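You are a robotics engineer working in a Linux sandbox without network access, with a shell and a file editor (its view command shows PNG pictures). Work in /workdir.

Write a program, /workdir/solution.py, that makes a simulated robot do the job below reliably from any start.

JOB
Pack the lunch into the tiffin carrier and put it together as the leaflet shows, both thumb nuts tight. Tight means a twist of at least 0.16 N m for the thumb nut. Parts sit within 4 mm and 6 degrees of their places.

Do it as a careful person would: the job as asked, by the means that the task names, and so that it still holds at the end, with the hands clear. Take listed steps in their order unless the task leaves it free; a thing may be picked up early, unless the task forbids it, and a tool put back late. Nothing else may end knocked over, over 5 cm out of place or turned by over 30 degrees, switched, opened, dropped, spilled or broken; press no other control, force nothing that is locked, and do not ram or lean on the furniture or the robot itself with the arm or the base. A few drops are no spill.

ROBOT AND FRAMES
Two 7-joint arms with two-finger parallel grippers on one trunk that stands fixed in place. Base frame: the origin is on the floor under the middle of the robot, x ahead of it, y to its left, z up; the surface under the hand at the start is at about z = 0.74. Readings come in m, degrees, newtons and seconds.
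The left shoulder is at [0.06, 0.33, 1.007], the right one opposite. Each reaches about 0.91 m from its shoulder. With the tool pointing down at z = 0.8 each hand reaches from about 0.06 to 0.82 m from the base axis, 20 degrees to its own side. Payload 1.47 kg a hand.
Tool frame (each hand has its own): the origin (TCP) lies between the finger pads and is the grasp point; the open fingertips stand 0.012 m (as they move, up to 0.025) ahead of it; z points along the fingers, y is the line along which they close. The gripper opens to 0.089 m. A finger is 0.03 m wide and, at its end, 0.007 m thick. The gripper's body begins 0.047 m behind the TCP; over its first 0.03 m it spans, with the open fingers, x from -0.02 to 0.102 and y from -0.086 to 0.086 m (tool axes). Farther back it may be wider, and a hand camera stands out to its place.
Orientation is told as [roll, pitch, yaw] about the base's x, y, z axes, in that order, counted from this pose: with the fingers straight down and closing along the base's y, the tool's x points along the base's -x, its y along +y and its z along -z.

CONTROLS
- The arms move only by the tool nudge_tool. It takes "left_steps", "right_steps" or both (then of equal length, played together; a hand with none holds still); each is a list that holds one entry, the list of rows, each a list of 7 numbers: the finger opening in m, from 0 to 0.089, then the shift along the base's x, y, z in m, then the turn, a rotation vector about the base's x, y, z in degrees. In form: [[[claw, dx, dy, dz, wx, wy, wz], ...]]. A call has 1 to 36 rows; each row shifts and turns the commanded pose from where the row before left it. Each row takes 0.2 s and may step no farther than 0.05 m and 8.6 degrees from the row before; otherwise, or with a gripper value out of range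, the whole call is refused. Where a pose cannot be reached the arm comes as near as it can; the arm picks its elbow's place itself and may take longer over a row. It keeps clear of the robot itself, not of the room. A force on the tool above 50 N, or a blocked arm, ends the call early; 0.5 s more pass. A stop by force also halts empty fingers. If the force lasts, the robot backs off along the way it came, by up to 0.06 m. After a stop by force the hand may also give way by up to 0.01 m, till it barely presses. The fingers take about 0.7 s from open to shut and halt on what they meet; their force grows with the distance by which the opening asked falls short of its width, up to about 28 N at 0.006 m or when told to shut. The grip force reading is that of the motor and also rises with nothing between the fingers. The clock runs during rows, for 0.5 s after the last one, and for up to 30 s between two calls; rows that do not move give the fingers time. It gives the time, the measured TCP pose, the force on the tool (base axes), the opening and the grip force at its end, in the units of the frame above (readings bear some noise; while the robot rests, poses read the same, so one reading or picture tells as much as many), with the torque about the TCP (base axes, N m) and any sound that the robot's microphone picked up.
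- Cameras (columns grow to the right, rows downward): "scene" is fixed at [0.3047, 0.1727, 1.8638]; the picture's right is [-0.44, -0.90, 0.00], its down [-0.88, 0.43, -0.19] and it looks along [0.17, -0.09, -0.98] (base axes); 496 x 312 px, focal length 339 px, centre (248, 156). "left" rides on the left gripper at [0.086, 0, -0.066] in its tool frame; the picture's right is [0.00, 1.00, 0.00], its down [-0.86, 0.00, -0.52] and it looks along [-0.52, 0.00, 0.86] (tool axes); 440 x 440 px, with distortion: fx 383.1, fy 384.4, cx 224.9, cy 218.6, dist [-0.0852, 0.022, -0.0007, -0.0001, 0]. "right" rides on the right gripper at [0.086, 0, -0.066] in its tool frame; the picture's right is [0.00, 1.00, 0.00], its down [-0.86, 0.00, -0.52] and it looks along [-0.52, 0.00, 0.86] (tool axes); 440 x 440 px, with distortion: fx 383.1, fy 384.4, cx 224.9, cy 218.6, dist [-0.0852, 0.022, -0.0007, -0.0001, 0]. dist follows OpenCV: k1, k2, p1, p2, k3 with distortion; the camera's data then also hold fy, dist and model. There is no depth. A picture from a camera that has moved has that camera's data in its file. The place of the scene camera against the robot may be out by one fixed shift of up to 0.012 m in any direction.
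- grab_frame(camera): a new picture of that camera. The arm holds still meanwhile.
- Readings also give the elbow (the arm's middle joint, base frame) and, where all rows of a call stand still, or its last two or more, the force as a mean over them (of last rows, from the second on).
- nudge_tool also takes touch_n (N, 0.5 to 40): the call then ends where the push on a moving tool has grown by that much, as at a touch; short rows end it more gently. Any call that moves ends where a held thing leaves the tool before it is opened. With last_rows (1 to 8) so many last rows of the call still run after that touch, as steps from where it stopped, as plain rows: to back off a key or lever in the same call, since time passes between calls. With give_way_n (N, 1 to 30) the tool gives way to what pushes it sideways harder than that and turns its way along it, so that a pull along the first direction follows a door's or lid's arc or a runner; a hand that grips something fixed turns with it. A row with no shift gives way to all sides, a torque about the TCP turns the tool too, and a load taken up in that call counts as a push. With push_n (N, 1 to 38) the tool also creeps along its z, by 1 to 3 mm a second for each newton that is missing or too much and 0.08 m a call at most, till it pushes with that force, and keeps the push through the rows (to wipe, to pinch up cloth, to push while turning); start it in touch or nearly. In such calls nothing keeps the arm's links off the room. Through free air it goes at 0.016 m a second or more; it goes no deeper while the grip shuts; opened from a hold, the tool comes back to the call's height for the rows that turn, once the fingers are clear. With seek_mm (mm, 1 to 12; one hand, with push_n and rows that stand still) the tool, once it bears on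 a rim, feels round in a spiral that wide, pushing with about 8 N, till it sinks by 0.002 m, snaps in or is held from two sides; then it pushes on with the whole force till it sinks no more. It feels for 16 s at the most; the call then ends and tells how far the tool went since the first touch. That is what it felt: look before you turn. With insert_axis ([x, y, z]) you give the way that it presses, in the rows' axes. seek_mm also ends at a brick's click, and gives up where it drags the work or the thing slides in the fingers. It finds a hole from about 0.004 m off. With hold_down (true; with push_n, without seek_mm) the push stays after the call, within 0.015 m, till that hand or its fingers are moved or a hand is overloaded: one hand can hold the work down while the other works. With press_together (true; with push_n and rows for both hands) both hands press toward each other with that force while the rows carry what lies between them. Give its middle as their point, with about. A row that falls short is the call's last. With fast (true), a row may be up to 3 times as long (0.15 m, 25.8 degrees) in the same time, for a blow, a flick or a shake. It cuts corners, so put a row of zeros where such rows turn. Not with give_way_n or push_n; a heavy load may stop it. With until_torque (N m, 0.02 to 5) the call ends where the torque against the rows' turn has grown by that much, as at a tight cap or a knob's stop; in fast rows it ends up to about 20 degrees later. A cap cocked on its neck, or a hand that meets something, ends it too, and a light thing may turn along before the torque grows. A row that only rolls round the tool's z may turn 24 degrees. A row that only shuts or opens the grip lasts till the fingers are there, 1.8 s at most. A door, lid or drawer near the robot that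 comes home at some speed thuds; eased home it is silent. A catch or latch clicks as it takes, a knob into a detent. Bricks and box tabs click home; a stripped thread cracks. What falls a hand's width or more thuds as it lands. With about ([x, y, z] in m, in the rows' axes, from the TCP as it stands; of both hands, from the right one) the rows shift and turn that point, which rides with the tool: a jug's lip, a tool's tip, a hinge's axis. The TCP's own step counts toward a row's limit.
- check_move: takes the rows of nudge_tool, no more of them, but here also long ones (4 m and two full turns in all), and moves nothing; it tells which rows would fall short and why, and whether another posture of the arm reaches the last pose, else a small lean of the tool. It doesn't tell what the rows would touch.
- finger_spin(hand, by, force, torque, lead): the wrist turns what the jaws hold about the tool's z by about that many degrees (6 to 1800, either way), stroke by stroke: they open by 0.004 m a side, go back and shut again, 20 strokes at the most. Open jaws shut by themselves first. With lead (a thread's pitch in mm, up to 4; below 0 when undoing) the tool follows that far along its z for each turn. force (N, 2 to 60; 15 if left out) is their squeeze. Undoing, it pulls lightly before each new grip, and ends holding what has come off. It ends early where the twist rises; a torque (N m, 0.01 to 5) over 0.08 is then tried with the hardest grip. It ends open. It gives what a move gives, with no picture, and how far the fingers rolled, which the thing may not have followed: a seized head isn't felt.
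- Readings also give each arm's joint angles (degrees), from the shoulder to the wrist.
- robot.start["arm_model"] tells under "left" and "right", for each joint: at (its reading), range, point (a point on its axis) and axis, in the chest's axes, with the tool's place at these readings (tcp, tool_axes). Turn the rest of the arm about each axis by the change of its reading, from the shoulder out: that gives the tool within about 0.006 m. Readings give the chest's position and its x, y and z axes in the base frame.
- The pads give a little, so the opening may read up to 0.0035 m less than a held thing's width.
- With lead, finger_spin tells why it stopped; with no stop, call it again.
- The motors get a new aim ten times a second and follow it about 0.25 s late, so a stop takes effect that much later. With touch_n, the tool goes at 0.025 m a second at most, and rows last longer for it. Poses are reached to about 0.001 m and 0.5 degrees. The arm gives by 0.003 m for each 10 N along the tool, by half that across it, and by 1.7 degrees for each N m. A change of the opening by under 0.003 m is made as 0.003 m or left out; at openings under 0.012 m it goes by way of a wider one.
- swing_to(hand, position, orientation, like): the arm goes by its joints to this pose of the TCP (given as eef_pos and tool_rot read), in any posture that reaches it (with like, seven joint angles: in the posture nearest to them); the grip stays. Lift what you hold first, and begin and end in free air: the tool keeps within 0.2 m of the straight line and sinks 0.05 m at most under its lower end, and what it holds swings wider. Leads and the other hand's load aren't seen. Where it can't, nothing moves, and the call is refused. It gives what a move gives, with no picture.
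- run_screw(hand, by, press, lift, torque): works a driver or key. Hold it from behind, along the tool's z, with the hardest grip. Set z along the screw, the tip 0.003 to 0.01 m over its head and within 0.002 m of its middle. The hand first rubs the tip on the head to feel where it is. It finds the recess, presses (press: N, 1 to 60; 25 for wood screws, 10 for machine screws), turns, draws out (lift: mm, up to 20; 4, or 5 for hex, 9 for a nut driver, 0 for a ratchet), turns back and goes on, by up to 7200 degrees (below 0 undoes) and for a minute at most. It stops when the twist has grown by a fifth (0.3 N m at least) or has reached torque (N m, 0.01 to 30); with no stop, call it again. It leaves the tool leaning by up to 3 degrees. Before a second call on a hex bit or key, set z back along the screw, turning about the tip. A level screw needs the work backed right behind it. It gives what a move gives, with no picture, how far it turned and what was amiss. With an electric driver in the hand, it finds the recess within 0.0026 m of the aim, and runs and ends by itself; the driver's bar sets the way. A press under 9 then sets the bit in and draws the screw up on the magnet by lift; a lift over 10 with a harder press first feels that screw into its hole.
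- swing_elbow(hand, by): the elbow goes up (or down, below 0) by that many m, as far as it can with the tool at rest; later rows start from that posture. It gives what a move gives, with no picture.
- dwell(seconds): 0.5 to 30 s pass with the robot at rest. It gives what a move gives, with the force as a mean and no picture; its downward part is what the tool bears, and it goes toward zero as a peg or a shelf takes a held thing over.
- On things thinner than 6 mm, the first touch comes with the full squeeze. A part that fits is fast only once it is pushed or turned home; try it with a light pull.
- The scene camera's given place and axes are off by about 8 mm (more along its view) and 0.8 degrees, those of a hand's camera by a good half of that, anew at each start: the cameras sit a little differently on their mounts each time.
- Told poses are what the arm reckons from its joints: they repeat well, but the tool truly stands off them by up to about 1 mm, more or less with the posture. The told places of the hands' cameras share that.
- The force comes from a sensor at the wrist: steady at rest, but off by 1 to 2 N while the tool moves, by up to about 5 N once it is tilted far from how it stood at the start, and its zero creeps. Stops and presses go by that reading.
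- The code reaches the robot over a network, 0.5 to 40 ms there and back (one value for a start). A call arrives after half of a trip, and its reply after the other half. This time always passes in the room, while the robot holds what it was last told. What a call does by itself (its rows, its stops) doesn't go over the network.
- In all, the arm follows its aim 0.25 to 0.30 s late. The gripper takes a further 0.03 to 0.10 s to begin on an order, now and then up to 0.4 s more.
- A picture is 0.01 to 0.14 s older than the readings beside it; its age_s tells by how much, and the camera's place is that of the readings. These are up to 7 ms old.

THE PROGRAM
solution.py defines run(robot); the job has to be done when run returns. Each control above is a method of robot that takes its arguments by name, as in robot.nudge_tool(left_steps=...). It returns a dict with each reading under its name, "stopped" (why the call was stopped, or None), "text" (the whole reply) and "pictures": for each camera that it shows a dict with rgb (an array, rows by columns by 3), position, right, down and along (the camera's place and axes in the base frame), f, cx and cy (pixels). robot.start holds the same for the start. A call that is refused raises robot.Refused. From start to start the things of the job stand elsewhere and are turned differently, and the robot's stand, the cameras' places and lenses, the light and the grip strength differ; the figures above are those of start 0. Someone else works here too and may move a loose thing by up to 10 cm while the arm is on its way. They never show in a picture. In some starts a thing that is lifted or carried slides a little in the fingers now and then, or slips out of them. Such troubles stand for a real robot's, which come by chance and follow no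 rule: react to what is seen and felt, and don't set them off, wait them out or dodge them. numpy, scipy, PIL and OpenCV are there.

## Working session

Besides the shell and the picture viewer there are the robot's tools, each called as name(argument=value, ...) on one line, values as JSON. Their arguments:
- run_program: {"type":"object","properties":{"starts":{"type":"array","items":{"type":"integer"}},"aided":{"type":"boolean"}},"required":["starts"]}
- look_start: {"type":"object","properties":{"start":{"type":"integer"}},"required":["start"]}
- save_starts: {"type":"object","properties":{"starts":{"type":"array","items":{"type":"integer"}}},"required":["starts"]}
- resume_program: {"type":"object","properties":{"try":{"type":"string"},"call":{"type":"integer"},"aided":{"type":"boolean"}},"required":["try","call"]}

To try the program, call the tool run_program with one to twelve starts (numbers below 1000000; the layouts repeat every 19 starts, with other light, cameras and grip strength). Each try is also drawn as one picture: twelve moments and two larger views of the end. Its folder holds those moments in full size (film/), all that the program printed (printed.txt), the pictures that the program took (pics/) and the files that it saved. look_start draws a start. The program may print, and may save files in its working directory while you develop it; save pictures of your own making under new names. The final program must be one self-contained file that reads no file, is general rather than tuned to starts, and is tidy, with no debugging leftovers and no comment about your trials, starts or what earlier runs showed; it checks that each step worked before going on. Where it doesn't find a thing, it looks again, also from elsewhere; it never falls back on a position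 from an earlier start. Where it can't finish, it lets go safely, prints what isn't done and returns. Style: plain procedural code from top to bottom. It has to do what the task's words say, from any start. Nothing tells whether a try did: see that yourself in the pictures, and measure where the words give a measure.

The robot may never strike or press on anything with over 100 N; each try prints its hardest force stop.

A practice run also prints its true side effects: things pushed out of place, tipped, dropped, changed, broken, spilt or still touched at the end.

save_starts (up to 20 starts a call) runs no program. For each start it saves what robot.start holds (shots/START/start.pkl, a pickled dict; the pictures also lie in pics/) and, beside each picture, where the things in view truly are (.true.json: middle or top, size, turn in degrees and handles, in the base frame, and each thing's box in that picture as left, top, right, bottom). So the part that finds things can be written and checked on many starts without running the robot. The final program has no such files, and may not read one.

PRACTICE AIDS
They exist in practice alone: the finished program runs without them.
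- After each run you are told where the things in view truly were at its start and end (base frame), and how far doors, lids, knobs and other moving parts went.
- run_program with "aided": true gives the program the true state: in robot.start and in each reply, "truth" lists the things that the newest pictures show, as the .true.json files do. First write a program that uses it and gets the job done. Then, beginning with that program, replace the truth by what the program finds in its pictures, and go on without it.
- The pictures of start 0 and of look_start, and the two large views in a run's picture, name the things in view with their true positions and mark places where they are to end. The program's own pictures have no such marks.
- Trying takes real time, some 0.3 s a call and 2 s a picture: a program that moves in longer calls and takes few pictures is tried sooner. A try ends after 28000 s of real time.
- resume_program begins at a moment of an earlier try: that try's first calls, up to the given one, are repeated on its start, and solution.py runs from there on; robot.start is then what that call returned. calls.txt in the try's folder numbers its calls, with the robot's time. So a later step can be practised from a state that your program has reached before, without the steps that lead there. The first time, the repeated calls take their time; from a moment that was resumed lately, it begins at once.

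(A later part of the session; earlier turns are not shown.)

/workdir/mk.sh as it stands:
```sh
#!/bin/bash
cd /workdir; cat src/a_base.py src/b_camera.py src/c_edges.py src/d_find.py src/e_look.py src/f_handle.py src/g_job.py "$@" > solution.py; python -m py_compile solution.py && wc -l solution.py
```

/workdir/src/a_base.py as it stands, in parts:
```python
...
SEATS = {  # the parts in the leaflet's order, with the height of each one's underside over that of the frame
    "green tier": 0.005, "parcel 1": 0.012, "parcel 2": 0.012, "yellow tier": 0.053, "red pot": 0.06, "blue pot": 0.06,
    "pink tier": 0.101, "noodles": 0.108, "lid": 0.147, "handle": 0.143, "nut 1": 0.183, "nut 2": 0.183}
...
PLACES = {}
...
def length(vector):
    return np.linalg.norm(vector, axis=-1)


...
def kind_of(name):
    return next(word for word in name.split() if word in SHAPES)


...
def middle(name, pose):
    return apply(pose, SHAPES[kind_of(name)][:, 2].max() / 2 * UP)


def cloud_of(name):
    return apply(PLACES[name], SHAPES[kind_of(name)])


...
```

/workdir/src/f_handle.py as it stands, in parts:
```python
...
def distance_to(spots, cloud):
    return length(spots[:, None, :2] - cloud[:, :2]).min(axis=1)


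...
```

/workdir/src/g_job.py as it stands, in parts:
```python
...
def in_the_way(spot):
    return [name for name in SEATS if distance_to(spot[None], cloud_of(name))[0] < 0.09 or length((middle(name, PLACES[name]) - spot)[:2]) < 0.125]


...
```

```bash
cd /workdir && cat src/b_camera.py src/c_edges.py
```

```text
# ---------------------------------------------------------------- pictures

def camera_pose(view):
    """The told camera pose, put right by the measured mount (shift, turn) and the lean of the real tool."""
    mount = STATE["mount"][view["hand"]]
    pivot = shift(*view["tool"][:3, 3]) @ turn(z=heading_of(view["tool"][:3, 3] - SHOULDER[view["hand"]]))
    return pivot @ turn(*mount[6:]) @ inverse(pivot) @ varied(view["told"], mount[:6])


def project(view, points):
    local = apply(inverse(view["camera"]), points)
    flat = local[:, :2] / np.maximum(local[:, 2:], 1e-3)
    square = np.minimum((flat ** 2).sum(axis=1, keepdims=True), 2.0)
    k1, k2, p1, p2, k3 = view["distortion"]
    bent = flat * (1 + square * (k1 + square * (k2 + square * k3)) + 2 * flat @ [[p2], [p1]]) + square * (p2, p1)
    return bent * view["focal"] + view["centre"]


def point_seen(view, pixel, z):
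    """The point at height z that a pixel shows."""
    matrix = np.array([[view["focal"][0], 0, view["centre"][0]], [0, view["focal"][1], view["centre"][1]], [0, 0, 1]])
    flat = cv2.undistortPoints(np.reshape(pixel, (1, 1, 2)).astype(float), matrix, view["distortion"]).ravel()
    camera = view["camera"]
    ray = camera[:3, :3] @ (*flat, 1)
    return camera[:3, 3] + ray * (z - camera[2, 3]) / min(ray[2], -1e-3)


def sample(image, pixels):
    pixels = pixels.astype(np.float32)
    return cv2.remap(image, pixels[..., 0], pixels[..., 1], cv2.INTER_LINEAR)


def outline_mask(view, points):
    mask = np.zeros(view["rgb"].shape[:2], np.uint8)
    return cv2.fillConvexPoly(mask, cv2.convexHull(np.clip(project(view, points), -3000, 3000).round().astype(np.int32)), 1)


def aimed(view):
    """Sets a view's camera pose and the mask of what the fingers leave free."""
    view["camera"] = camera_pose(view)
    fingers = sum(outline_mask(view, apply(view["tool"], corners(box))) for box in finger_boxes(view["opening"])[:6])
    view["free"] = cv2.erode((fingers == 0).astype(np.uint8), np.ones((7, 7)), borderValue=0)
    return view


def make_view(hand, shot, pose, opening):
    told = shift(*shot["position"])
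    told[:3, :3] = Rotation.from_matrix(np.transpose([shot["right"], shot["down"], shot["along"]])).as_matrix()
    view = {"hand": hand, "told": told, "tool": pose, "opening": opening, "rgb": shot["rgb"], "distortion": np.array(shot["dist"], float),
            "focal": np.array([shot["f"], shot["fy"]]), "centre": np.array([shot["cx"], shot["cy"]]),
            "image": cv2.GaussianBlur(shot["rgb"].astype(np.float32), (0, 0), 0.7)}
    return aimed(view)


def take_picture(hand):
    play(hand, [np.zeros(6)])
    return make_view(hand, STATE["robot"].grab_frame(camera=hand)["pictures"][hand], tool_pose(hand), gap(hand))


# ---------------------------------------------------------------- fitting parts to edges

def edge_rows(points, tangents, face_a, face_b, tube=0.0, dark=False):
    """Edge samples: point, tangent, normals of the two faces that meet there, radius of a round bar, darkness."""
    sides = [(points, sign * tangents, face_a, face_b) for sign in ((1, -1) if tube else (1,))]
    return np.vstack([np.column_stack([np.broadcast_to(column, points.shape) for column in side]
                                      + [np.full((len(points), 2), (tube, dark))]) for side in sides])


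def circle_edge(radius, z, count, x=0.0, faces=(1, 0), keep=lambda radial: slice(None), **bar):
    """`faces`: the flat face looks up (1), down (-1) or is absent (0); the round face looks out (1) or in (-1)."""
    radial = ring(1.0, 0.0, count)
    radial = radial[keep(radial)]
    return edge_rows(radial * radius + (x, 0, z), np.cross(UP, radial), faces[0] * UP, faces[1] * radial, **bar)


def line_edge(start, end, count, tube=0.0):
    """A straight edge, or with `tube` both sides of a round bar."""
    tangent = np.subtract(end, start) / length(np.subtract(end, start))
    return edge_rows(np.linspace(start, end, count), tangent, 0 * UP, 0 * UP, tube)


def cylinder_edges(radius, bottom, top, count):
    return stacked(circle_edge(radius, top, count, faces=(1, 1)), circle_edge(radius, bottom, count, faces=(-1, 1)),
                   line_edge((0, 0, bottom + 0.001), (0, 0, top - 0.001), 5, radius))


def eyelets(z, hole):
    return [edge for side in (1, -1) for edge in (
        circle_edge(hole, z, 16, side * ROD_OFFSET),
        circle_edge(0.009, z, 28, side * ROD_OFFSET, keep=lambda radial: side * radial[:, 0] > -0.5))]


def rod_edges(bottom):
    count = int((ROD_TOP - bottom) / 0.005) + 4
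    return stacked(*[edge for x in (ROD_OFFSET, -ROD_OFFSET) for edge in (
        line_edge((x, 0, bottom), (x, 0, ROD_TOP - 0.001), count, 0.003), circle_edge(0.003, ROD_TOP, 12, x))])


RIM = circle_edge(0.061, 0.0506, 72, tube=0.002, dark=True)
EDGES = {
    "frame": stacked(circle_edge(0.061, 0.005, 72, keep=lambda radial: np.abs(radial[:, 1]) > 0.17), rod_edges(0.02)),
    "tier": stacked(RIM, *eyelets(0.0423, 0.00425)),
    "lid": circle_edge(0.0622, 0.0089, 96),
    "handle": stacked(line_edge((-0.031, 0, 0.0683), (0.031, 0, 0.0683), 20, 0.0077), *eyelets(0.0398, 0.0038)),
    "nut": stacked(cylinder_edges(0.0122, 0.0045, 0.0139, 40), circle_edge(0.0034, 0.0139, 16),
                   circle_edge(0.007, 0.0, 24, faces=(-1, 0)), circle_edge(0.0035, 0.0, 16, faces=(-1, 0))),
    "pot": stacked(cylinder_edges(0.0207, 0.0226, 0.031, 48), circle_edge(0.019, 0.0, 32, faces=(-1, 0)),
                   line_edge((0, 0, 0.002), (0, 0, 0.02), 12, 0.0195)),
    "parcel": stacked(*[ring(radius, z, 12) + corner for radius, z in ((0.002, 0.0), (0.006, 0.006), (0.006, 0.022), (0.002, 0.026))
                        for corner in rectangle((0.025, 0.039))]),
    "noodles": stacked(*[ring(radius, z) * (1.66, 1, 1) for radius, z in ((0.0244, 0.0), (0.0265, 0.008), (0.0255, 0.017), (0.014, 0.026))]),
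}


def edges_of(name):
    """The edges of a part; for the frame, what shows of its rods together with the parts that lie uppermost on it."""
    if name != "frame" or not STATE["packed"]:
        return EDGES[kind_of(name)]
    shown = {top_part(), "handle"} & set(STATE["packed"])
    parts = [EDGES[kind_of(part)] + np.eye(14)[2] * SEATS[part] for part in sorted(shown)]
    return stacked(rod_edges(bare_rods()), *parts)


def bare_rods():
    """The height from which the rods stand free."""
    return max([0.02] + [SEATS[name] + 0.044 for name in STATE["packed"] if kind_of(name) in ("tier", "handle")])


def outline_edges(view, pose, solid):
    """Edge samples spread evenly round the outline of a convex solid."""
    order = cv2.convexHull(project(view, apply(pose, solid)).astype(np.float32), clockwise=True, returnPoints=False).ravel()
    loop = solid[np.r_[order, order[0]]]
    run = np.r_[0, np.cumsum(length(np.diff(loop, axis=0)))]
    points = np.transpose([np.interp(np.arange(48) / 48 * run[-1], run, axis) for axis in loop.T])
    tangents = np.roll(points, -1, axis=0) - np.roll(points, 1, axis=0)
    return edge_rows(points, tangents / length(tangents)[:, None], 0 * UP, 0 * UP, dark=True)


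def visible_edges(view, pose, edges):
    """Points in the part's frame where the picture should show an edge, their pixels, directions across, darkness."""
    if edges.shape[1] == 3:
        edges = outline_edges(view, pose, edges)
    toward = apply(inverse(pose), view["camera"][:3, 3]) - edges[:, :3]
    toward /= length(toward)[:, None]
    sideways = np.cross(edges[:, 3:6], toward)
    points = edges[:, :3] + edges[:, 12:13] * sideways / length(sideways)[:, None]
    pixels = project(view, apply(pose, points))
    along = project(view, apply(pose, points + 1e-4 * edges[:, 3:6])) - pixels
    across = along[:, ::-1] * (-1, 1) / length(along)[:, None]
    faces = edges[:, 6:12].reshape(-1, 2, 3)
    facing = ((faces * toward[:, None]).sum(axis=2).max(axis=1) > 0.03) | ~faces.any(axis=(1, 2))
    seen = facing & ((length(sideways) > 0.75) | (edges[:, 12] < 0.01)) & (sample(view["free"], pixels[None])[0] > 0)
    return points[seen], pixels[seen], across[seen], edges[seen, 13:] > 0


def contrast(inner, outer, dark):
    """Size of a colour step; for a dark bar only a step up to a brighter outside counts."""
    return length(outer - inner) * ~(dark & ((outer - inner).sum(axis=2) < 0))


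def edge_profiles(view, pixels, across, dark, span):
    """Contrast at half-pixel steps across each expected edge."""
    steps = np.arange(-span - 1.5, span + 1.6, 0.5)
    line = pixels[:, None] + across[:, None] * steps[:, None]
    along = (across[:, ::-1] * (1, -1))[:, None]
    colours = sum(sample(view["image"], line + offset * along) for offset in (-1, 0, 1)) / 3
    return steps[2:-2], contrast(colours[:, :-4], colours[:, 4:], dark)


def nearest_edges(view, pose, edges, span):
    """For each expected edge the best one within `span` pixels: part points, found pixels, directions, offsets."""
    points, pixels, across, dark = visible_edges(view, pose, edges)
    if not len(points):
        return points, pixels, across, np.zeros(0)
    steps, strength = edge_profiles(view, pixels, across, dark, span)
    peak = (strength[:, 1:-1] >= strength[:, :-2]) & (strength[:, 1:-1] > strength[:, 2:]) & (strength[:, 1:-1] > 12)
    score = peak * np.sqrt(strength[:, 1:-1]) * np.exp(-(steps[1:-1] / span) ** 2)
    best, row = score.argmax(axis=1) + 1, np.arange(len(points))
    before, top, after = strength[row, best - 1], strength[row, best], strength[row, best + 1]
    offset = steps[best] + 0.25 * (before - after) / np.minimum(before - 2 * top + after, -1e-6)
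    offset[~peak.any(axis=1)] = np.nan
    return points, pixels + across * offset[:, None], across, offset


def edge_misses(view, pose, found):
    points, pixels, across, _ = found
    return np.nan_to_num(((project(view, apply(pose, points)) - pixels) * across).sum(axis=1))


def edge_score(views, pose, edges, tolerance=0.8):
    """Share of the expected edges that the pictures show within `tolerance` pixels."""
    offsets = np.concatenate([nearest_edges(view, pose, edges, 3)[3] for view in views])
    return (np.abs(offsets) < tolerance).sum() / max(len(offsets), 20)


def edge_support(view, pose, edges, shifts=np.zeros((1, 2))):
    """Summed colour change across the expected edges, for each of some shifts in the picture."""
    _, pixels, across, dark = visible_edges(view, pose, edges)
    if not len(pixels):
        return np.zeros(len(shifts))
    spots, step = pixels[:, None] + shifts, 1.5 * across[:, None]
    return np.sqrt(contrast(sample(view["image"], spots - step), sample(view["image"], spots + step), dark)).sum(axis=0)


def shifts_within(reach):
    return np.mgrid[-reach:reach + 1:2, -reach:reach + 1:2].reshape(2, -1).T


def matched_edges(view, pose, edges, span):
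    """Like `nearest_edges`; over a wide span the edges are looked for all together."""
    if span < 10:
        return nearest_edges(view, pose, edges, span)
    points, pixels, across, _ = visible_edges(view, pose, edges)
    shifts = shifts_within(span)
    return points, pixels + shifts[edge_support(view, pose, edges, shifts).argmax()], across, None


def solve(misses, change, scale):
    """Least squares that discounts misses beyond `scale` pixels; `change` counts in expected spreads."""
    for _ in range(4):
        miss = misses(change)
        slopes = np.transpose([(misses(change + 1e-3 * axis) - miss) / 1e-3 for axis in np.eye(len(change))])
        step = np.zeros(len(change))
        for _ in range(4):
            weighted = slopes.T / (1 + ((miss + slopes @ step) / scale) ** 2) / scale ** 2
            step = -np.linalg.solve(weighted @ slopes + np.eye(len(change)), weighted @ miss + change)
        change = change + step
        if np.abs(slopes @ step).max(initial=0) < 1:
            break
    return change


def fit_edges(views, start, edges, spread, spans=(6, 4, 2.5, 2, 1.5)):
    """Pose that lays the edges on the pictures; `spread` is the doubt about `start` (m and degrees, part axes)."""
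    change = np.zeros(6)
    for span in spans:
        found = [matched_edges(view, varied(start, change * spread), edges, span) for view in views]
        change = solve(lambda trial: np.concatenate([edge_misses(view, varied(start, trial * spread), edge)
                                                     for view, edge in zip(views, found)]), change, min(span / 4, 3))
    return varied(start, change * spread)


def fit_mount(hand, views, start, edges):
    """Finds how the camera really sits, from views of one round part that lies flat; tells how well they then agree."""
    spread = np.array([0.01, 0.01, 0.0002, 0.02, 0.02, 0] + [0.004] * 3 + [0.4] * 3 + [0.1, 0.1])

    def adopt(trial):
        part, STATE["mount"][hand] = np.split(trial * spread, [6])
        for view in views:
            view["camera"] = camera_pose(view)
        return varied(start, part)

    def misses(trial):
        pose = adopt(trial)
        return np.concatenate([edge_misses(view, pose, edge) for view, edge in zip(views, found)])
    change = np.zeros(len(spread))
    for span in (36, 14, 8, 6, 4, 3, 2, 2):
        found = [matched_edges(view, adopt(change), edges, span) for view in views]
        change = solve(misses, change, min(span / 4, 3))
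    return min(edge_score([view], adopt(change), edges, 1.5) for view in views)
```

```bash
cd /workdir && cat src/d_find.py
```

```text
# ---------------------------------------------------------------- finding things

WOOD = np.array([193.0, 160.0, 121.0])
CELL = 0.002
TABLE_AREA = ((0.16, -0.75), (1.05, 0.75))
BOARD_SIZES = ((0.34, 0.3), (0.3, 0.3))
COLOURS = {  # ranges of hue, saturation and brightness
    "wood": (-75, -38, 0.19, 0.5, 60, 400), "grey": (-180, 180, 0, 0.12, 95, 400), "dark": (-180, 180, 0, 9, 0, 105),
    "green": (-140, -95, 0.2, 9, 40, 400), "yellow": (-92, -64, 0.45, 9, 40, 400), "pink": (-30, 5, 0.2, 0.6, 40, 400),
    "leaf": (-130, -92, 0.55, 9, 20, 400), "red": (-22, 15, 0.35, 9, 20, 400), "blue": (95, 155, 0.15, 9, 30, 400),
    "straw": (-100, -45, 0.1, 0.55, 60, 400), "brown": (-50, -28, 0.42, 0.95, 30, 400), "brass": (-100, -62, 0.7, 9, 20, 400)}


def coloured(view, colour):
    """Mask of the pixels of a colour."""
    image = view["image"] * STATE["gains"][view["hand"]] + 4
    red, blue = np.log(image[..., 0] / image[..., 1]), np.log(image[..., 2] / image[..., 1])
    tones = np.dstack([np.degrees(np.arctan2(blue, red)), np.hypot(red, blue), image[..., 1]])
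    return cv2.inRange(tones, COLOURS[colour][::2], COLOURS[colour][1::2]) > 0


def balance_colours(hand, views):
    for _ in range(3):
        wood = np.vstack([view["image"][coloured(view, "wood") & (view["rgb"][..., 0] < 250)] for view in views])
        STATE["gains"][hand] = WOOD / np.median(wood, axis=0)


def disc(radius):
    return cv2.getStructuringElement(cv2.MORPH_ELLIPSE, (2 * int(radius) + 1,) * 2)


def stranded(view, distance):
    """Mask of areas that are pale and full of fine lines."""
    pixel = distance / view["focal"][0]
    grey = cv2.GaussianBlur(view["image"][..., 1], (0, 0), 0.7)
    lines = cv2.morphologyEx(grey, cv2.MORPH_BLACKHAT, disc(0.002 / pixel + 1)) > 0.0045 / distance * grey + 0.8
    closed = cv2.morphologyEx(lines.astype(np.uint8), cv2.MORPH_CLOSE, disc(0.005 / pixel))
    closed &= cv2.morphologyEx(coloured(view, "straw").astype(np.uint8), cv2.MORPH_CLOSE, disc(0.004 / pixel))
    return cv2.morphologyEx(closed, cv2.MORPH_OPEN, disc(0.011 / pixel)) > 0


def mask_of(view, colour, point):
    """Soft mask of a colour, or of strands at about the distance of a point."""
    mask = stranded(view, length(view["camera"][:3, 3] - point)) if colour == "strands" else coloured(view, colour)
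    return cv2.GaussianBlur(mask.astype(np.float32), (0, 0), 1.0)


def ground_grid(low, high):
    return np.dstack(np.meshgrid(np.arange(low[0], high[0], CELL), np.arange(low[1], high[1], CELL), indexing="ij"))


def edge_directions(image):
    """Per cell a complex number: its size tells how clear an edge is, its angle is twice that of the edge's normal."""
    slope = cv2.Sobel(image, -1, 0, 1) + 1j * cv2.Sobel(image, -1, 1, 0)
    return (slope ** 2).sum(axis=2) / ((np.abs(slope) ** 2).sum(axis=2) + 90 ** 2)


def mosaic(views, feature, grid, z):
    """Mean over the views of a colour, or of the edge directions, as seen on the level z."""
    points = np.c_[grid.reshape(-1, 2), np.full(grid[..., 0].size, z)]
    total, count = 0.0, 0.2
    for view in views:
        pixels = project(view, points).reshape(grid.shape)
        free = sample(view["free"], pixels)
        if feature == "circle":
            total = total + free * edge_directions(sample(view["image"], pixels))
        else:
            total = total + free * sample(mask_of(view, feature, point_seen(view, view["centre"], z)), pixels)
        count = count + free
    return total / count


def tier_marks(colour):
    return [("circle", 0.0506, 0.058, 0.064, 1.0), (colour, 0.035, 0.045, 0.07, 1.5)]


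def spot_marks(colour, z, inner, outer, weight=1.0):
    return [(colour, z, 0, inner, weight), (colour, z, outer, outer + 0.012, -1.5)]


MARKS = {  # what shows from above in a ring round a part's middle: feature, height, inner and outer radius, weight
    "green tier": tier_marks("green"), "yellow tier": tier_marks("yellow"), "pink tier": tier_marks("pink"),
    "frame": [("circle", 0.0, 0.059, 0.063, 1.5), ("dark", 0.025, 0, 0.01, -1.0), ("circle", 0.0506, 0.058, 0.064, -0.5)],
    "lid": [("circle", 0.012, 0.06, 0.064, 1.0), *spot_marks("dark", 0.03, 0.009, 0.018, 0.6)],
    "handle": spot_marks("brown", 0.0736, 0.03, 0.042, 3.0),
    "nut": [("circle", 0.013, 0.01, 0.014, 0.8), ("circle", 0.013, 0.002, 0.005, 0.5), *spot_marks("brass", 0.01, 0.011, 0.024, 0.6)],
    "parcel": spot_marks("leaf", 0.02, 0.024, 0.04), "noodles": spot_marks("strands", 0.025, 0.028, 0.052),
    "red pot": spot_marks("red", 0.028, 0.019, 0.032), "blue pot": spot_marks("blue", 0.028, 0.019, 0.032)}


def likely_spots(name, views, grid, floor):
    """The places on a level that look most like a part from above, best first, as (x, y, likeness)."""
    offsets = CELL * (np.arange(-36, 37)[:, None] + 1j * np.arange(-36, 37))
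    likeness = 0.0
    for feature, z, inner, outer, weight in MARKS[sort_of(name)]:
        kernel = (np.abs(offsets) >= inner) & (np.abs(offsets) <= outer)
        kernel = kernel / kernel.sum() * (np.exp(-2j * np.angle(offsets)) if feature == "circle" else 1)
        likeness = likeness + weight * fftconvolve(mosaic(views, feature, grid, floor + z), kernel, "same").real
    peaks = (likeness == cv2.dilate(likeness, np.ones((15, 15)))) & (likeness > 0.15)
    spots = np.c_[grid[peaks], likeness[peaks]]
    return spots[np.argsort(-spots[:, 2])]


TINTS = {"parcel": ("green", "leaf"), "noodles": ("straw", "strands")}
FALLEN = {"pot": ((20, 0, 0), (85, 0, 0), (180, 0, 0)), "nut": ((90, 0, 0), (180, 0, 0)), "parcel": ((90, 0, 0), (0, 90, 0)), "handle": ((90, 0, 0),)}
ROUND = ("pot", "nut", "lid")
FREE = np.array([0.004, 0.004, 0.004, 3, 3, 4])
LEVEL = np.array([0.005, 0.005, 0, 0, 0, 6])


def prepared(name, views, point):
    """The views that show a point; for soft food with colour masks in place of the picture, since its outline is vague."""
    views = [view for view in views if sample(view["free"], project(view, point + ring(0.02, 0, 6))[None]).any()]
    if kind_of(name) not in TINTS:
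        return views
    return [{**view, "image": np.dstack([150 * (1 - mask_of(view, colour, point)) for colour in TINTS[kind_of(name)]])} for view in views]


def match(name, views, pose):
    return edge_score(views, pose, edges_of(name), 2.2 if kind_of(name) in TINTS else 1.0)


def resting(name, spot, attitude):
    """Pose of a part that lies in an attitude with its mark over a spot."""
    mark = apply(attitude, MARKS[sort_of(name)][0][1] * UP)
    return shift(*(spot - (*mark[:2], apply(attitude, SHAPES[kind_of(name)])[:, 2].min()))) @ attitude


def best_heading(name, views, spot):
    poses = [shift(*spot) @ turn(z=heading) for heading in ((0,) if kind_of(name) in ROUND else range(0, 180, 3))]
    return max(poses, key=lambda pose: sum(edge_support(view, pose, edges_of(name), shifts_within(8)).max() for view in views))


def sloped(name, pose):
    """A level pose laid onto the plane that fits the ground under it, which differs at the edge of a board."""
    points = apply(pose, SHAPES[kind_of(name)]) * (1, 1, 0)
    centre = points.mean(axis=0)
    points = np.vstack([(points - centre) * share for share in (0.3, 0.6, 0.9)])
    along_x, along_y, height = np.linalg.lstsq(points + UP, ground_height(points + centre), rcond=None)[0]
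    return shift(*centre[:2], height) @ turn(np.degrees(along_y), -np.degrees(along_x)) @ turn(z=heading_of(pose[:3, 0]))


def fit_upright(name, views, start):
    """An upright part stands level unless it clearly leans; it is likelier to lean at the edge of a board."""
    edges = edges_of(name)
    level = fit_edges(views, start, edges, LEVEL, (12, 8, 6, 4, 3, 2.5))
    leaning = sloped(name, level)
    bonus = 0.03 if tilt_of(leaning) > 2 else 0.2
    leaning = fit_edges(views, leaning, edges, FREE, (12, 8, 6, 4, 3, 2.5))
    return level if match(name, views, level) + bonus > match(name, views, leaning) else leaning


def examine(name, views, spot):
    """The best fitting way for a part to lie at a spot, and how well it fits."""
    views = prepared(name, views, spot + 0.01 * UP)
    if not views:
        return np.eye(4), 0.0
    poses = [fit_upright(name, views, best_heading(name, views, spot))]
    if match(name, views, poses[0]) < 0.8:
        for rotation, heading in itertools.product(FALLEN.get(kind_of(name), ()), range(0, 360, 30)):
            start = resting(name, spot, turn(z=heading) @ turn(*rotation))
            poses.append(fit_edges(views, start, edges_of(name), FREE, (16, 8, 6, 4, 2.5)))
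    return max(((pose, match(name, views, pose) - 0.1 * (tilt_of(pose) > 45)) for pose in poses), key=lambda fit: fit[1])


def find_boards(views, grid, evidence):
    """Pose and size of each board; `evidence` is high for their colour and low for the table's."""
    offsets = CELL * (np.arange(-125, 126)[:, None] + 1j * np.arange(-125, 126))
    options, boards = [], []
    for size, heading in itertools.product(BOARD_SIZES, range(-24, 25, 3)):
        local = offsets * np.exp(-1j * np.radians(heading))
        outside = np.maximum(np.abs(local.real) - size[0] / 2, np.abs(local.imag) - size[1] / 2)
        likeness = fftconvolve(evidence, -np.sign(outside) * (np.abs(outside) < 0.03), "same")
        peaks = likeness == cv2.dilate(likeness, np.ones((101, 101)))
        options += [(value, size, shift(*spot, TABLE) @ turn(z=heading)) for value, spot in zip(likeness[peaks], grid[peaks])]
    for _ in BOARD_SIZES:
        _, size, pose = max(options, key=lambda option: option[0])
        options = [option for option in options if option[1] != size and length(option[2][:3, 3] - pose[:3, 3]) > 0.28]
        points = rectangle(size, BOARD_THICKNESS)
        edges = stacked(*[line_edge(start, end, 40) for start, end in zip(points, np.roll(points, 1, axis=0))])
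        boards.append((fit_edges(views, pose, edges, LEVEL, (8, 5, 3)), np.array(size)))
    return boards


def map_table(views):
    """Finds the two boards, the wall at the table's right end, and the leaflet that rises where the bare table ends ahead."""
    grid = ground_grid(*TABLE_AREA)
    wood = mosaic(views, "wood", grid, TABLE)
    STATE["boards"] = find_boards(views, grid, mosaic(views, "grey", grid, TABLE + BOARD_THICKNESS) - wood)
    boards = ground_height(np.c_[grid.reshape(-1, 2), np.zeros(wood.size)]).reshape(wood.shape) > TABLE
    table = cv2.morphologyEx((wood > 0.3).astype(np.uint8), cv2.MORPH_OPEN, disc(8)) | boards
    beyond = cv2.morphologyEx(1 - table, cv2.MORPH_OPEN, np.ones((65, 65))) > 0
    row, column = np.argwhere(boards).mean(axis=0).astype(int)
    wall = np.median([grid[0, np.flatnonzero(line[:column]).max(initial=0), 1] for line in beyond[row - 40:row + 40]])
    fronts = [grid[row + np.append(beyond[row:, index], True).argmax() - 1, index] for index in range(0, wood.shape[1], 10)]
    ramp = [(x + 0.19 * share, y, TABLE + 0.27 * share) for x, y in fronts for share in np.linspace(0, 1, 17) if x > grid[row, 0, 0] + 0.1]
    STATE["wall"] = wall
    STATE["fixtures"] = stacked(ramp, [(x, wall, z) for x in np.arange(0.1, 0.9, 0.02) for z in np.arange(TABLE, 1.4, 0.02)])


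def vacant(spot, name):
    """True if no other known part lies at a spot, or only the carrier that the part may have got into."""
    others = [other for other in PLACES if other != name and other not in STATE["packed"] and other != "frame"]
    others += [other for other in STATE["packed"] if sort_of(other) == sort_of(name)]
    return all(cv2.pointPolygonTest(cv2.convexHull(cloud_of(other)[:, :2].astype(np.float32)), spot[:2].tolist(), False) < 0 for other in others)


def locate(name, views, area, floor=TABLE + 0.005):
    """Searches an area for a part and notes its pose; tells whether it was found."""
    spots = [spot for spot in likely_spots(name, views, ground_grid(*area), floor) if vacant(spot, name)]
    fits = [(None, 0.0)]
    for x, y, likeness in spots[:3]:
        pose, score = examine(name, views, np.array([x, y, ground_height(np.array([[x, y, 0]]))[0]]))
        fits.append((pose, score + 0.15 * min(likeness, 1) if score > 0.45 else 0.0))
        if fits[-1][1] > 0.75:
            break
    pose, score = max(fits, key=lambda fit: fit[1])
    if score > 0.58:
        PLACES[name] = pose
    return score > 0.58


def area_round(point, reach):
    return point[:2] - reach, point[:2] + reach
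```

```bash
cd /workdir && cat src/e_look.py src/z_debug.py dev.py t_plan.py
```

```text
# ---------------------------------------------------------------- looking round

SURVEY = {  # places of the camera over the table: x, y, heading, lean
    "left": ((0.55, 0.5, 19, 10), (0.55, 0.31, -2, 10), (0.55, 0.12, -23, 10), (0.72, 0.12, -18, 26), (0.72, 0.31, -2, 26), (0.72, 0.5, 14, 26)),
    "right": ((0.58, 0.02, 34, 5), (0.58, -0.15, 19, 5), (0.52, -0.24, 90, 5), (0.56, -0.3, 3, 10),
              (0.72, -0.3, 3, 26), (0.72, -0.13, 17, 26), (0.72, 0.04, 29, 26))}
SEARCH_ORDER = ("green tier", "pink tier", "yellow tier", "lid", "frame", "handle", "noodles",
                "parcel 1", "parcel 2", "blue pot", "red pot", "nut 1", "nut 2")


def pictures_from(hand, poses):
    views = []
    for pose in poses:
        travel(hand, pose)
        views.append(take_picture(hand))
    return views


def survey(offset=0.0):
    return [view for hand in HANDS for view in pictures_from(
        hand, [tool((x + offset, y + offset, 1.17), heading, lean) @ shift(*-CAMERA) for x, y, heading, lean in SURVEY[hand]])]


def calibrate(hand, views):
    """Measures how a hand's camera sits, on a tier or the lid that stands level, handy and away from the rods."""
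    grid, options = ground_grid(*TABLE_AREA), []
    rods = likely_spots("frame", views, grid, TABLE + 0.005)[:1, :2]
    for name in ("green tier", "yellow tier", "pink tier", "lid"):
        for x, y, likeness in likely_spots(name, views, grid, TABLE + 0.005)[:1]:
            inner, outer = (ground_height(np.array([[x, y, 0]]), margin)[0] for margin in (-0.02, 0.075))
            awkward = abs(length(SHOULDER[hand][:2] - (x, y)) - 0.48) + (inner != outer) + 0.3 * (length(rods - (x, y)) < 0.24).any()
            options.append((awkward - min(likeness, 0.9), name, x, y, inner))
    for _, name, *spot in sorted(options)[:2]:
        pose, edges = shift(*spot), EDGES["lid"] if name == "lid" else RIM
        poses = view_poses(hand, apply(pose, edges[:, :3].mean(axis=0)), 8, (0.18, 0.36), (-10, 5, 20, 35, 45))
        close = pictures_from(hand, poses)
        showing = [view for view in views if len(visible_edges(view, pose, edges)[0]) > 0.7 * len(edges)]
        if fit_mount(hand, close + showing, pose, edges) > 0.55:
            return
        STATE["mount"][hand] = np.zeros(8)
    raise Setback(f"the {hand} camera could not be measured")


def find_loose_parts(views):
    """Finds afresh all that is not packed; a part may also have dropped onto the carrier."""
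    loose = [name for name in SEARCH_ORDER if name not in STATE["packed"] and (name != "frame" or not STATE["packed"])]
    for name in loose:
        PLACES.pop(name, None)
    for name in loose:
        if not locate(name, views, TABLE_AREA) and STATE["packed"]:
            centre = PLACES["frame"][:3, 3]
            locate(name, views, area_round(centre, 0.09), ground_height(centre[None])[0])


def explore():
    views = survey()
    for hand in HANDS:
        balance_colours(hand, [view for view in views if view["hand"] == hand])
    map_table(views)
    for hand in HANDS:
        if not STATE["mount"][hand].any():
            calibrate(hand, [view for view in views if view["hand"] == hand])
    views = [aimed(view) for view in views]
    map_table(views)
    find_loose_parts(views)
    missing = [name for name in SEARCH_ORDER if name not in PLACES]
    if missing:
        raise Setback("not found: " + ", ".join(missing))


def look_at(hand, name):
    """Finds a loose part from close by; returns the views."""
    centre = middle(name, PLACES[name])
    views = pictures_from(hand, view_poses(hand, centre, 3 if name == "frame" else 2))
    if not locate(name, views, area_round(centre, 0.14), ground_height(centre[None])[0]):
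        raise Setback(f"the {name} is not where it was")
    return views


def place_carrier(pose):
    PLACES["frame"] = pose
    PLACES.update({name: pose @ seat for name, seat in STATE["packed"].items()})


def find_carrier(views, area):
    """Searches an area for the carrier by its uppermost round part; tells whether it was found."""
    level = PLACES["frame"][2, 3]
    for x, y, _ in likely_spots(top_part(), views, ground_grid(*area), level + SEATS.get(top_part(), 0.005))[:2]:
        pose = best_heading("frame", views, np.array([x, y, level]))
        pose = pose if pose[:3, 0] @ PLACES["frame"][:3, 0] > 0 else pose @ turn(z=180)
        pose = fit_edges(views, pose, edges_of("frame"), LEVEL, (12, 8, 6, 4, 3, 2.5))
        if match("frame", views, pose) > 0.45:
            place_carrier(pose)
            return True
    return False


def measure_carrier(hand):
    """Measures where the rods stand, as this hand sees them; returns the views."""
    for _ in range(3):
        before = PLACES["frame"][:3, 3]
        views = pictures_from(hand, view_poses(hand, before + 0.15 * UP, 3, (0.23,), (-10, 0, 10)))
        if not find_carrier(views, area_round(before, 0.15)):
            break
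        if length(PLACES["frame"][:3, 3] - before) < 0.03:
            place_carrier(fit_edges(views, PLACES["frame"], rod_edges(max(0.11, bare_rods())), LEVEL / 3, (3, 2.5, 2)))
            return views
    raise Setback("the carrier is not where it was")


# ======== debug wrapper (development only)
import pickle, time, traceback
NAMES={'tiffin frame':'frame','green tier':'green tier','yellow tier':'yellow tier','pink tier':'pink tier','sticky rice parcel':'parcel','dressing pot':'red pot','peanut pot':'blue pot','noodle salad helping':'noodles','tiffin lid':'lid','carrying handle':'handle','thumb nut':'nut'}
LOG=[]; TAG=['']; NCALL=[0]
def say(*a): print('%4d %4.0fs'%(NCALL[0],STATE['reading']['time_s']),*a,flush=True)
def versus(name,pose):
    ts=[t for l in LOG[-3:][::-1] for t in l['truth'] or [] if NAMES.get(t['name'])==sort_of(name)]
    if not ts: return 'at %s y%.0f t%.0f'%(middle(name,pose).round(3),heading_of(pose[:3,0]),tilt_of(pose))
    c=middle(name,pose); t=min(ts,key=lambda t:round(length(c-t['centre']),2))
    return 'at %s err %s y%.1f t%.0f/%d'%(c.round(3),((c-t['centre'])*1000).round(1),0 if kind_of(name) in ROUND else (heading_of(pose[:3,0])-t['yaw']+90)%180-90,tilt_of(pose),t['tilt'])
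_command=command
def command(name,**a):
    NCALL[0]+=1; s=_command(name,**a)
    if s and not ('touch_n' in a and 'changed by as' in s): say('  stop',name,s[:150])
    if name=='finger_spin': h=a['hand']; say('  spin',STATE['reading'].get('fingers rolled'),STATE['reading'][h+'_eef_pos'],STATE['reading'][h+'_moment'],STATE['reading'][h+'_ft_force'])
    return s
def take_picture(hand):
    play(hand,[np.zeros(6)]); NCALL[0]+=1
    r=STATE['robot'].grab_frame(camera=hand); pic=dict(r['pictures'][hand]); view=make_view(hand,pic,tool_pose(hand),gap(hand))
    cv2.imwrite('d%03d.png'%len(LOG),pic.pop('rgb')[...,::-1])
    LOG.append(dict(tag=TAG[0],hand=hand,pic=pic,tool=tool_pose(hand),gap=gap(hand),truth=r.get('truth'),call=NCALL[0],state=pickle.dumps(({k:v for k,v in STATE.items() if k not in('robot','reading','fixtures')},PLACES))))
    return view
def wrap(fname,after=None,tag=None):
    f=globals()[fname]
    def g(*a,**k):
        old=TAG[0]
        if tag: TAG[0]=tag(*a)
        try: r=f(*a,**k)
        finally: TAG[0]=old
        if after: after(r,*a)
        return r
    globals()[fname]=g
def keep(label):
    pickle.dump(({k:v for k,v in STATE.items() if k not in('robot','reading')},PLACES),open('state_%04d.pkl'%NCALL[0],'wb')); pickle.dump(LOG,open('log.pkl','wb')); say('==',label)
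def stock(r,*a):
    for n,p in PLACES.items():
        if n in STATE['packed']: continue
        ts=[t for l in LOG[-40:] for t in l['truth'] or [] if NAMES.get(t['name'])==sort_of(n)]
        if ts:
            t=min(ts,key=lambda t:length(middle(n,p)-t['centre'])); e=middle(n,p)-t['centre']
            if length(e)>0.003 or abs(tilt_of(p)-t['tilt'])>5: say('  survey',n,(e*1000).round(),round(tilt_of(p)),t['tilt'])
    say('  wall %.3f'%STATE['wall'],'missing',[n for n in SEARCH_ORDER if n not in PLACES])
wrap('survey',tag=lambda *a:'survey'); wrap('calibrate',tag=lambda *a:'cal')
wrap('fit_mount',lambda r,h,*a:say('mount',h,(STATE['mount'][h]*np.r_[[1000]*3,[1]*5]).round(2),'%.2f'%r))
wrap('find_loose_parts',stock)
wrap('look_at',lambda r,h,n:say('look',h,n,versus(n,PLACES[n])),lambda h,n:'look '+n)
wrap('measure_carrier',lambda r,h:say('carrier',h,len(LOG),PLACES['frame'][:3,3].round(4),'%.2f'%heading_of(PLACES['frame'][:3,0]),'m%.2f'%edge_score(r,PLACES['frame'],rod_edges(max(.11,bare_rods())),1.),versus('frame',PLACES['frame']).split('err')[-1]),lambda h:'carrier')
wrap('take',lambda r,hold,v:say('take',hold['hand'],hold['name'],hold['use'],r,'c%.2f'%hold['cost'],versus(hold['name'],hold['part']),'gap',gap(hold['hand']),STATE['reading'][hold['hand']+'_grip_force']),lambda hold,v:'hover '+hold['name'])
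_measure_hold=measure_hold
def measure_hold(hold):
    TAG[0]='held '+hold['name']; g=hold['grip']; r=_measure_hold(hold); d=inverse(g)@hold['grip']; p=LOG[-1]['tool']@inverse(hold['grip']); dp=inverse(LOG[-1]['tool']@inverse(g))@p
    say('held',len(LOG)-1,'moved',(dp[:3,3]*1000).round(1),Rotation.from_matrix(dp[:3,:3]).as_rotvec(degrees=True).round(1),'m%.2f'%STATE.get('dbg',0),versus(hold['name'],p).split('err')[-1]); return r
_match=match
def match(*a): STATE['dbg']=_match(*a); return STATE['dbg']
wrap('lower',lambda r,h,d,*a:say('  lower %.1f left %.1f'%(d*1000,r*1000),'z',STATE['reading'][h+'_eef_pos'][2],STATE['reading'][h+'_ft_force'],STATE['reading'][h+'_moment']))
wrap('put_down',lambda r,hold,g:say('put',hold['name'],g[:3,3].round(3)))
wrap('confirm',lambda r,n,s,h:say('confirmed',n,'m%.2f'%STATE['dbg'],versus(n,PLACES[n])))
_persist=persist
def persist(step,*a):
    if RESUME and (step.__name__!='install' or a[0] in STATE['packed']) and step.__name__ not in RESUME[1:]: return
    keep(step.__name__+str(a)); return _persist(step,*a)
RESUME=None
_run=run
def run(robot):
    t0=time.time()
    if RESUME:
        s,p=pickle.loads(RESUME[0]); STATE.update(s); PLACES.update(p)
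    try: _run(robot)
    except Exception: traceback.print_exc(); print(traceback.format_exc()); raise
    finally: keep('end %.0f s real, %.0f s cpu'%(time.time()-t0,time.process_time()))
import pickle,glob,sys,os,time
def build(*parts):
    g={}
    exec(compile(''.join(open('/workdir/src/'+p).read() for p in parts),'built','exec'),g)
    return g
import numpy as np, cv2
RUNS=sorted(glob.glob('/workdir/runs/014_*'))+sorted(glob.glob('/workdir/runs/013_*'))
NAMES={'tiffin frame':'frame','green tier':'green tier','yellow tier':'yellow tier','pink tier':'pink tier','sticky rice parcel':'parcel','dressing pot':'red pot','peanut pot':'blue pot','noodle salad helping':'noodles','tiffin lid':'lid','carrying handle':'handle','thumb nut':'nut'}
def load_run(G,run,want=None):
    L=pickle.load(open(run+'/log.pkl','rb')); V=[]; T={}
    for i,l in enumerate(L):
        for t in l['truth'] or []:
            if 'size' in t:
                n=NAMES.get(t['name'],t['name'])
                if not any(k[0]==n and np.linalg.norm(np.subtract(k[1],t['centre']))<0.01 for k in T): T[(n,tuple(t['centre']))]=t
        if want and not any(l['tag'].startswith(w) for w in want): continue
        shot=dict(l['pic']); shot['rgb']=cv2.imread(run+'/d%03d.png'%i)[...,::-1].copy()
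        v=G['make_view'](l['hand'],shot,l['tool'],l['gap']); v['tag']=l['tag']; v['i']=i; v['truth']=l['truth']; V.append(v)
    truth=[dict(t,name=k[0],pose=G['shift'](t['centre'][0],t['centre'][1],t['centre'][2]-t['size'][2]/2)@G['turn'](z=t['yaw'])) for k,t in T.items()]
    return V,truth
def grid(ims,cols,name,sc=1):
    ims=[cv2.resize(i,None,fx=sc,fy=sc,interpolation=cv2.INTER_AREA if sc<1 else cv2.INTER_CUBIC) if sc!=1 else i for i in ims]
    h=max(i.shape[0] for i in ims); w=max(i.shape[1] for i in ims); W=np.zeros((-(-len(ims)//cols)*h,cols*w,3),np.uint8)
    for k,i in enumerate(ims): W[k//cols*h:k//cols*h+i.shape[0],k%cols*w:k%cols*w+i.shape[1]]=i
    cv2.imwrite('/workdir/v/'+name+'.png',W[...,::-1])
def crop(G,v,c,half,size=110,pts=None,label=None,img=None):
    uv=G['project'](v,np.array([c]))[0]; d=np.linalg.norm(v['camera'][:3,3]-c); r=half*384/d; k=size/2/r
    M=np.array([[k,0,size/2-k*uv[0]],[0,k,size/2-k*uv[1]]]); im=cv2.warpAffine(v['rgb'] if img is None else img,M,(size,size),flags=cv2.INTER_CUBIC)
    if pts is not None:
        for p in G['project'](v,pts)*k+M[:,2]:
            if 0<=p[0]<size-.5 and 0<=p[1]<size-.5: im[int(p[1]+.5),int(p[0]+.5)]=(255,0,255)
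    if label: cv2.putText(im,label,(2,10),0,0.35,(0,255,255),1)
    return im
def setup(G,run,want):
    S=G['STATE']; S['mount']=pickle.load(open('/workdir/mounts.pkl','rb'))[run]; V,T=load_run(G,run,want)
    for h in G['HANDS']:
        S['gains'][h]=np.ones(3); G['balance_colours'](h,[v for v in V if v['hand']==h and v['tag']=='survey'])
    S['boards']=[(t['pose'],np.array(t['size'][:2])) for t in T if 'board' in t['name']]
    return V,T
def err(G,n,P,t):
    d=(G['middle'](n,P)-t['centre'])*1000; y=(G['heading_of'](P[:3,0])-t['yaw']+90)%180-90 if G['kind_of'](n) not in G['ROUND'] else 0
    return '%.0f,%.0f,%.0f y%.0f t%.0f%s'%(*d,y,G['tilt_of'](P),'/%d'%t['tilt'] if t['tilt'] else '')
from dev import *
import lay
G=build('a_base.py','b_camera.py','c_edges.py','d_find.py','e_look.py','f_handle.py','g_job.py'); globals().update(G)
def world(s):
    PLACES.clear(); STATE['packed']={}; STATE['boards']=[]; T=lay.things(s); STATE['reading']={h+'_joint angles':[0]*7 for h in HANDS}
    if s in(9,11): T+=[t for t in load_run(G,[r for r in RUNS if r.endswith('start%d'%s)][0],['none'])[1] if t['name']=='tier board']
    for t in T:
        if 'size' not in t: continue
        n=NAMES.get(t['name'],t['name']); c=t['centre']; P=shift(c[0],c[1],c[2]-t['size'][2]/2)@turn(z=t['yaw'])
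        if 'board' in n: STATE['boards'].append((P,np.array(t['size'][:2])))
        if n=='lunch board': STATE['wall']=c[1]-0.37
        if n in('parcel','nut'): n+=' 2' if n+' 1' in PLACES else ' 1'
        if n in SEATS or n=='frame':
            if t['tilt']>45: P=shift(*c)@turn(z=180 if 'pot' in n else 180)@turn(y=t['tilt'])@shift(z=-t['size'][2]/2)
            PLACES[n]=P
    for n in PLACES:
        if tilt_of(PLACES[n])<45:
            if PLACES[n][2,3]-TABLE>0.0015 and abs(PLACES[n][2,3]-0.75)>0.0015 and n!='frame': PLACES[n]=sloped(n,PLACES[n])
    far=max(cloud_of(n)[:,0].max() for n in PLACES if -0.15<PLACES[n][1,3]<0.35)+0.04; fy=PLACES['frame'][1,3]
    STATE['fixtures']=stacked([(far+0.19*k,y,TABLE+0.27*k) for y in np.arange(fy-.25,fy+.2,.02) for k in np.linspace(0,1,17)],[(x,STATE['wall'],z) for x in np.arange(0.1,0.9,0.02) for z in np.arange(TABLE,1.4,0.02)])
if __name__=='__main__':
  for s in range(int(sys.argv[1]),19,2):
    world(s); t0=time.time(); out=''
    try:
        miss=[n for n in SEATS if n not in PLACES]
        if miss: print(s,'missing',miss); continue
        goal=work_place(); out+='%s %.0f%s dL%.2f dR%.2f%s:'%(goal[:3,3].round(2),heading_of(goal[:3,0]),' stay' if goal is PLACES['frame'] else '',*[length((goal[:3,3]-SHOULDER[h])[:2]) for h in HANDS],'' if workable(goal) else ' UNWORKABLE')
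        for n in in_the_way(goal[:3,3]):
            hold,_,rest=plan(n,HANDS,goal[:3,3]); view_poses(hold['hand'],middle(n,PLACES[n]),2); PLACES[n]=rest; out+=' <%s %s>'%(n,hold['hand'][0])
        if goal is not PLACES['frame']: hold,end=frame_move(goal); PLACES['frame']=end; out+=' F'+hold['hand'][0]+hold['use'][0]
        for n in SEATS:
            out+=' '+n[0]+n[-1]+':'
            for k in range(4):
                hold,seat,rest=plan(n,HANDS); view_poses(hold['hand'],middle(n,PLACES[n]),2); view_poses(hold['hand'],PLACES['frame'][:3,3]+0.15*UP,3,(0.23,),(-10,0,10))
                out+=hold['hand'][0].upper()+('' if seat is not None else '('+hold['use']+')')
                if seat is not None: break
                PLACES[n]=rest if hold['use']!='tip' else shift(*middle(n,rest)[:2],ground_height(rest[None,:3,3])[0])
            else: raise Setback('loop')
            STATE['packed'][n]=seat; place_carrier(PLACES['frame'])
    except Setback as e: out+=' !! '+str(e)
    print(s,'%.0fs'%(time.time()-t0),out)
```

```bash
cd /workdir && python - <<'E'
import re
p='src/g_job.py'; s=open(p).read()
s=s.replace('''    return [name for name in SEATS if distance_to(spot[None], cloud_of(name))[0] < 0.09 or length((middle(name, PLACES[name]) - spot)[:2]) < 0.125]
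''','''    return [name for name in SEATS if distance_to(spot[None], cloud_of(name))[0] < (0.09 if kind_of(name) in ("tier", "lid") else 0.11)]
''')
open(p,'w').write(s)
E
(timeout 560 python t_plan.py 0 > o0 2>&1 &) ; timeout 560 python t_plan.py 1 > o1 2>&1; sleep 15; cat o0 o1
```

```text
0 2s [0.56 0.03 0.74] 102 dL0.58 dR0.62: Flf gr:L p1:L p2:L yr:L rt:R bt:R pr:L ns:L ld:R he:R n1:R(move)R n2:R
2 3s [0.5  0.07 0.74] 113 dL0.51 dR0.59: Frf gr:L p1:L p2:R yr:L rt:R bt:R pr:L ns:L ld:R he:R n1:R(move)R n2:R(move)R
4 3s [0.54 0.07 0.74] 113 dL0.55 dR0.63: <parcel 2 l> <nut 2 r> Flf gr:L p1:R(move)R p2:R yr:L rt:L(tip)L bt:R pr:L ns:R ld:R he:R n1:L(move)L n2:R
6 3s [0.54 0.02 0.74] 96 dL0.58 dR0.60: <parcel 2 l> Flf gr:L p1:R p2:L yr:L rt:R bt:R pr:L ns:R ld:R he:R n1:R n2:R(turn)R(tip)R
8 3s [0.46 0.15 0.74] 125 dL0.44 dR0.62: Flf gr:L p1:R p2:L yr:L rt:L bt:L pr:L ns:R(move)L ld:R he:R n1:R(move)R n2:L
10 3s [0.56 0.07 0.74] 113 dL0.57 dR0.64: Frf gr:L p1:L p2:L yr:L rt:L bt:L pr:L ns:L ld:R he:R n1:L n2:L
12 3s [ 0.53 -0.05  0.75] 74 dL0.60 dR0.55: <red pot l> <noodles l> Flf gr:L p1:L p2:R yr:L rt:L bt:L pr:L ns:L ld:R he:R n1:L n2:L(move)L
14 2s [0.56 0.01 0.74] -91 stay dL0.60 dR0.61: gr:L p1:R p2:L yr:L rt:L bt:R pr:L ns:L ld:R he:R n1:R n2:L
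16 2s [0.53 0.   0.74] 91 dL0.57 dR0.57: <parcel 2 l> Flf gr:L p1:R p2:R(move)R yr:L rt:R bt:L pr:L ns:R ld:R he:R n1:R n2:R
18 3s [ 0.54 -0.05  0.75] 74 dL0.61 dR0.56: <noodles l> Flf gr:L p1:L p2:R yr:L rt:R bt:L pr:L ns:L ld:R he:R n1:R n2:L(move)L
1 3s [0.51 0.02 0.74] 96 dL0.55 dR0.57: Frf gr:L p1:L p2:R(move)R yr:L rt:L bt:R pr:L ns:R ld:R he:R n1:R n2:R(move)R
3 3s [0.42 0.12 0.74] -79 stay dL0.41 dR0.57: gr:L p1:R p2:R yr:L rt:L bt:L(move)L pr:L ns:L ld:R he:R n1:L n2:L
5 3s [0.5  0.02 0.74] 96 dL0.54 dR0.56: Frf gr:L p1:R p2:R yr:L rt:R bt:R pr:L ns:R ld:R he:R n1:R(move)R n2:R(move)R
7 3s [0.34 0.15 0.74] 125 dL0.33 dR0.55: Frf gr:L p1:L(move)L p2:R yr:L rt:L bt:R pr:L ns:R ld:R he:R n1:L n2:L(move)L
9 2s [0.5  0.05 0.74] 108 dL0.52 dR0.58: Frf gr:L p1:R p2:R yr:L rt:L bt:R pr:L ns:R ld:R he:R n1:R n2:R
11 2s [0.54 0.   0.74] 91 dL0.58 dR0.59: Flf gr:L p1:R p2:R yr:R rt:R bt:R pr:L ns:R ld:R he:R n1:R(move)R n2:R
13 2s [0.56 0.02 0.74] 96 dL0.59 dR0.61: Flf gr:L p1:L p2:R(move)R yr:L rt:R bt:R pr:L ns:R ld:R he:R n1:R n2:L(move)L
15 3s [ 0.38 -0.09  0.75] 57 dL0.53 dR0.40: <noodles l> Flf gr:L p1:L p2:R yr:R rt:L bt:L pr:L ns:L ld:R he:R n1:L n2:R(move)R
17 3s [0.51 0.11 0.74] 125 dL0.50 dR0.63: <parcel 1 r> <nut 2 l> Flf gr:L p1:R p2:L(move)L yr:L rt:L bt:R pr:L ns:L ld:R he:R n1:R n2:R
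```

```bash
cd /workdir && ./mk.sh src/z_debug.py
```

```text
1490 solution.py
```

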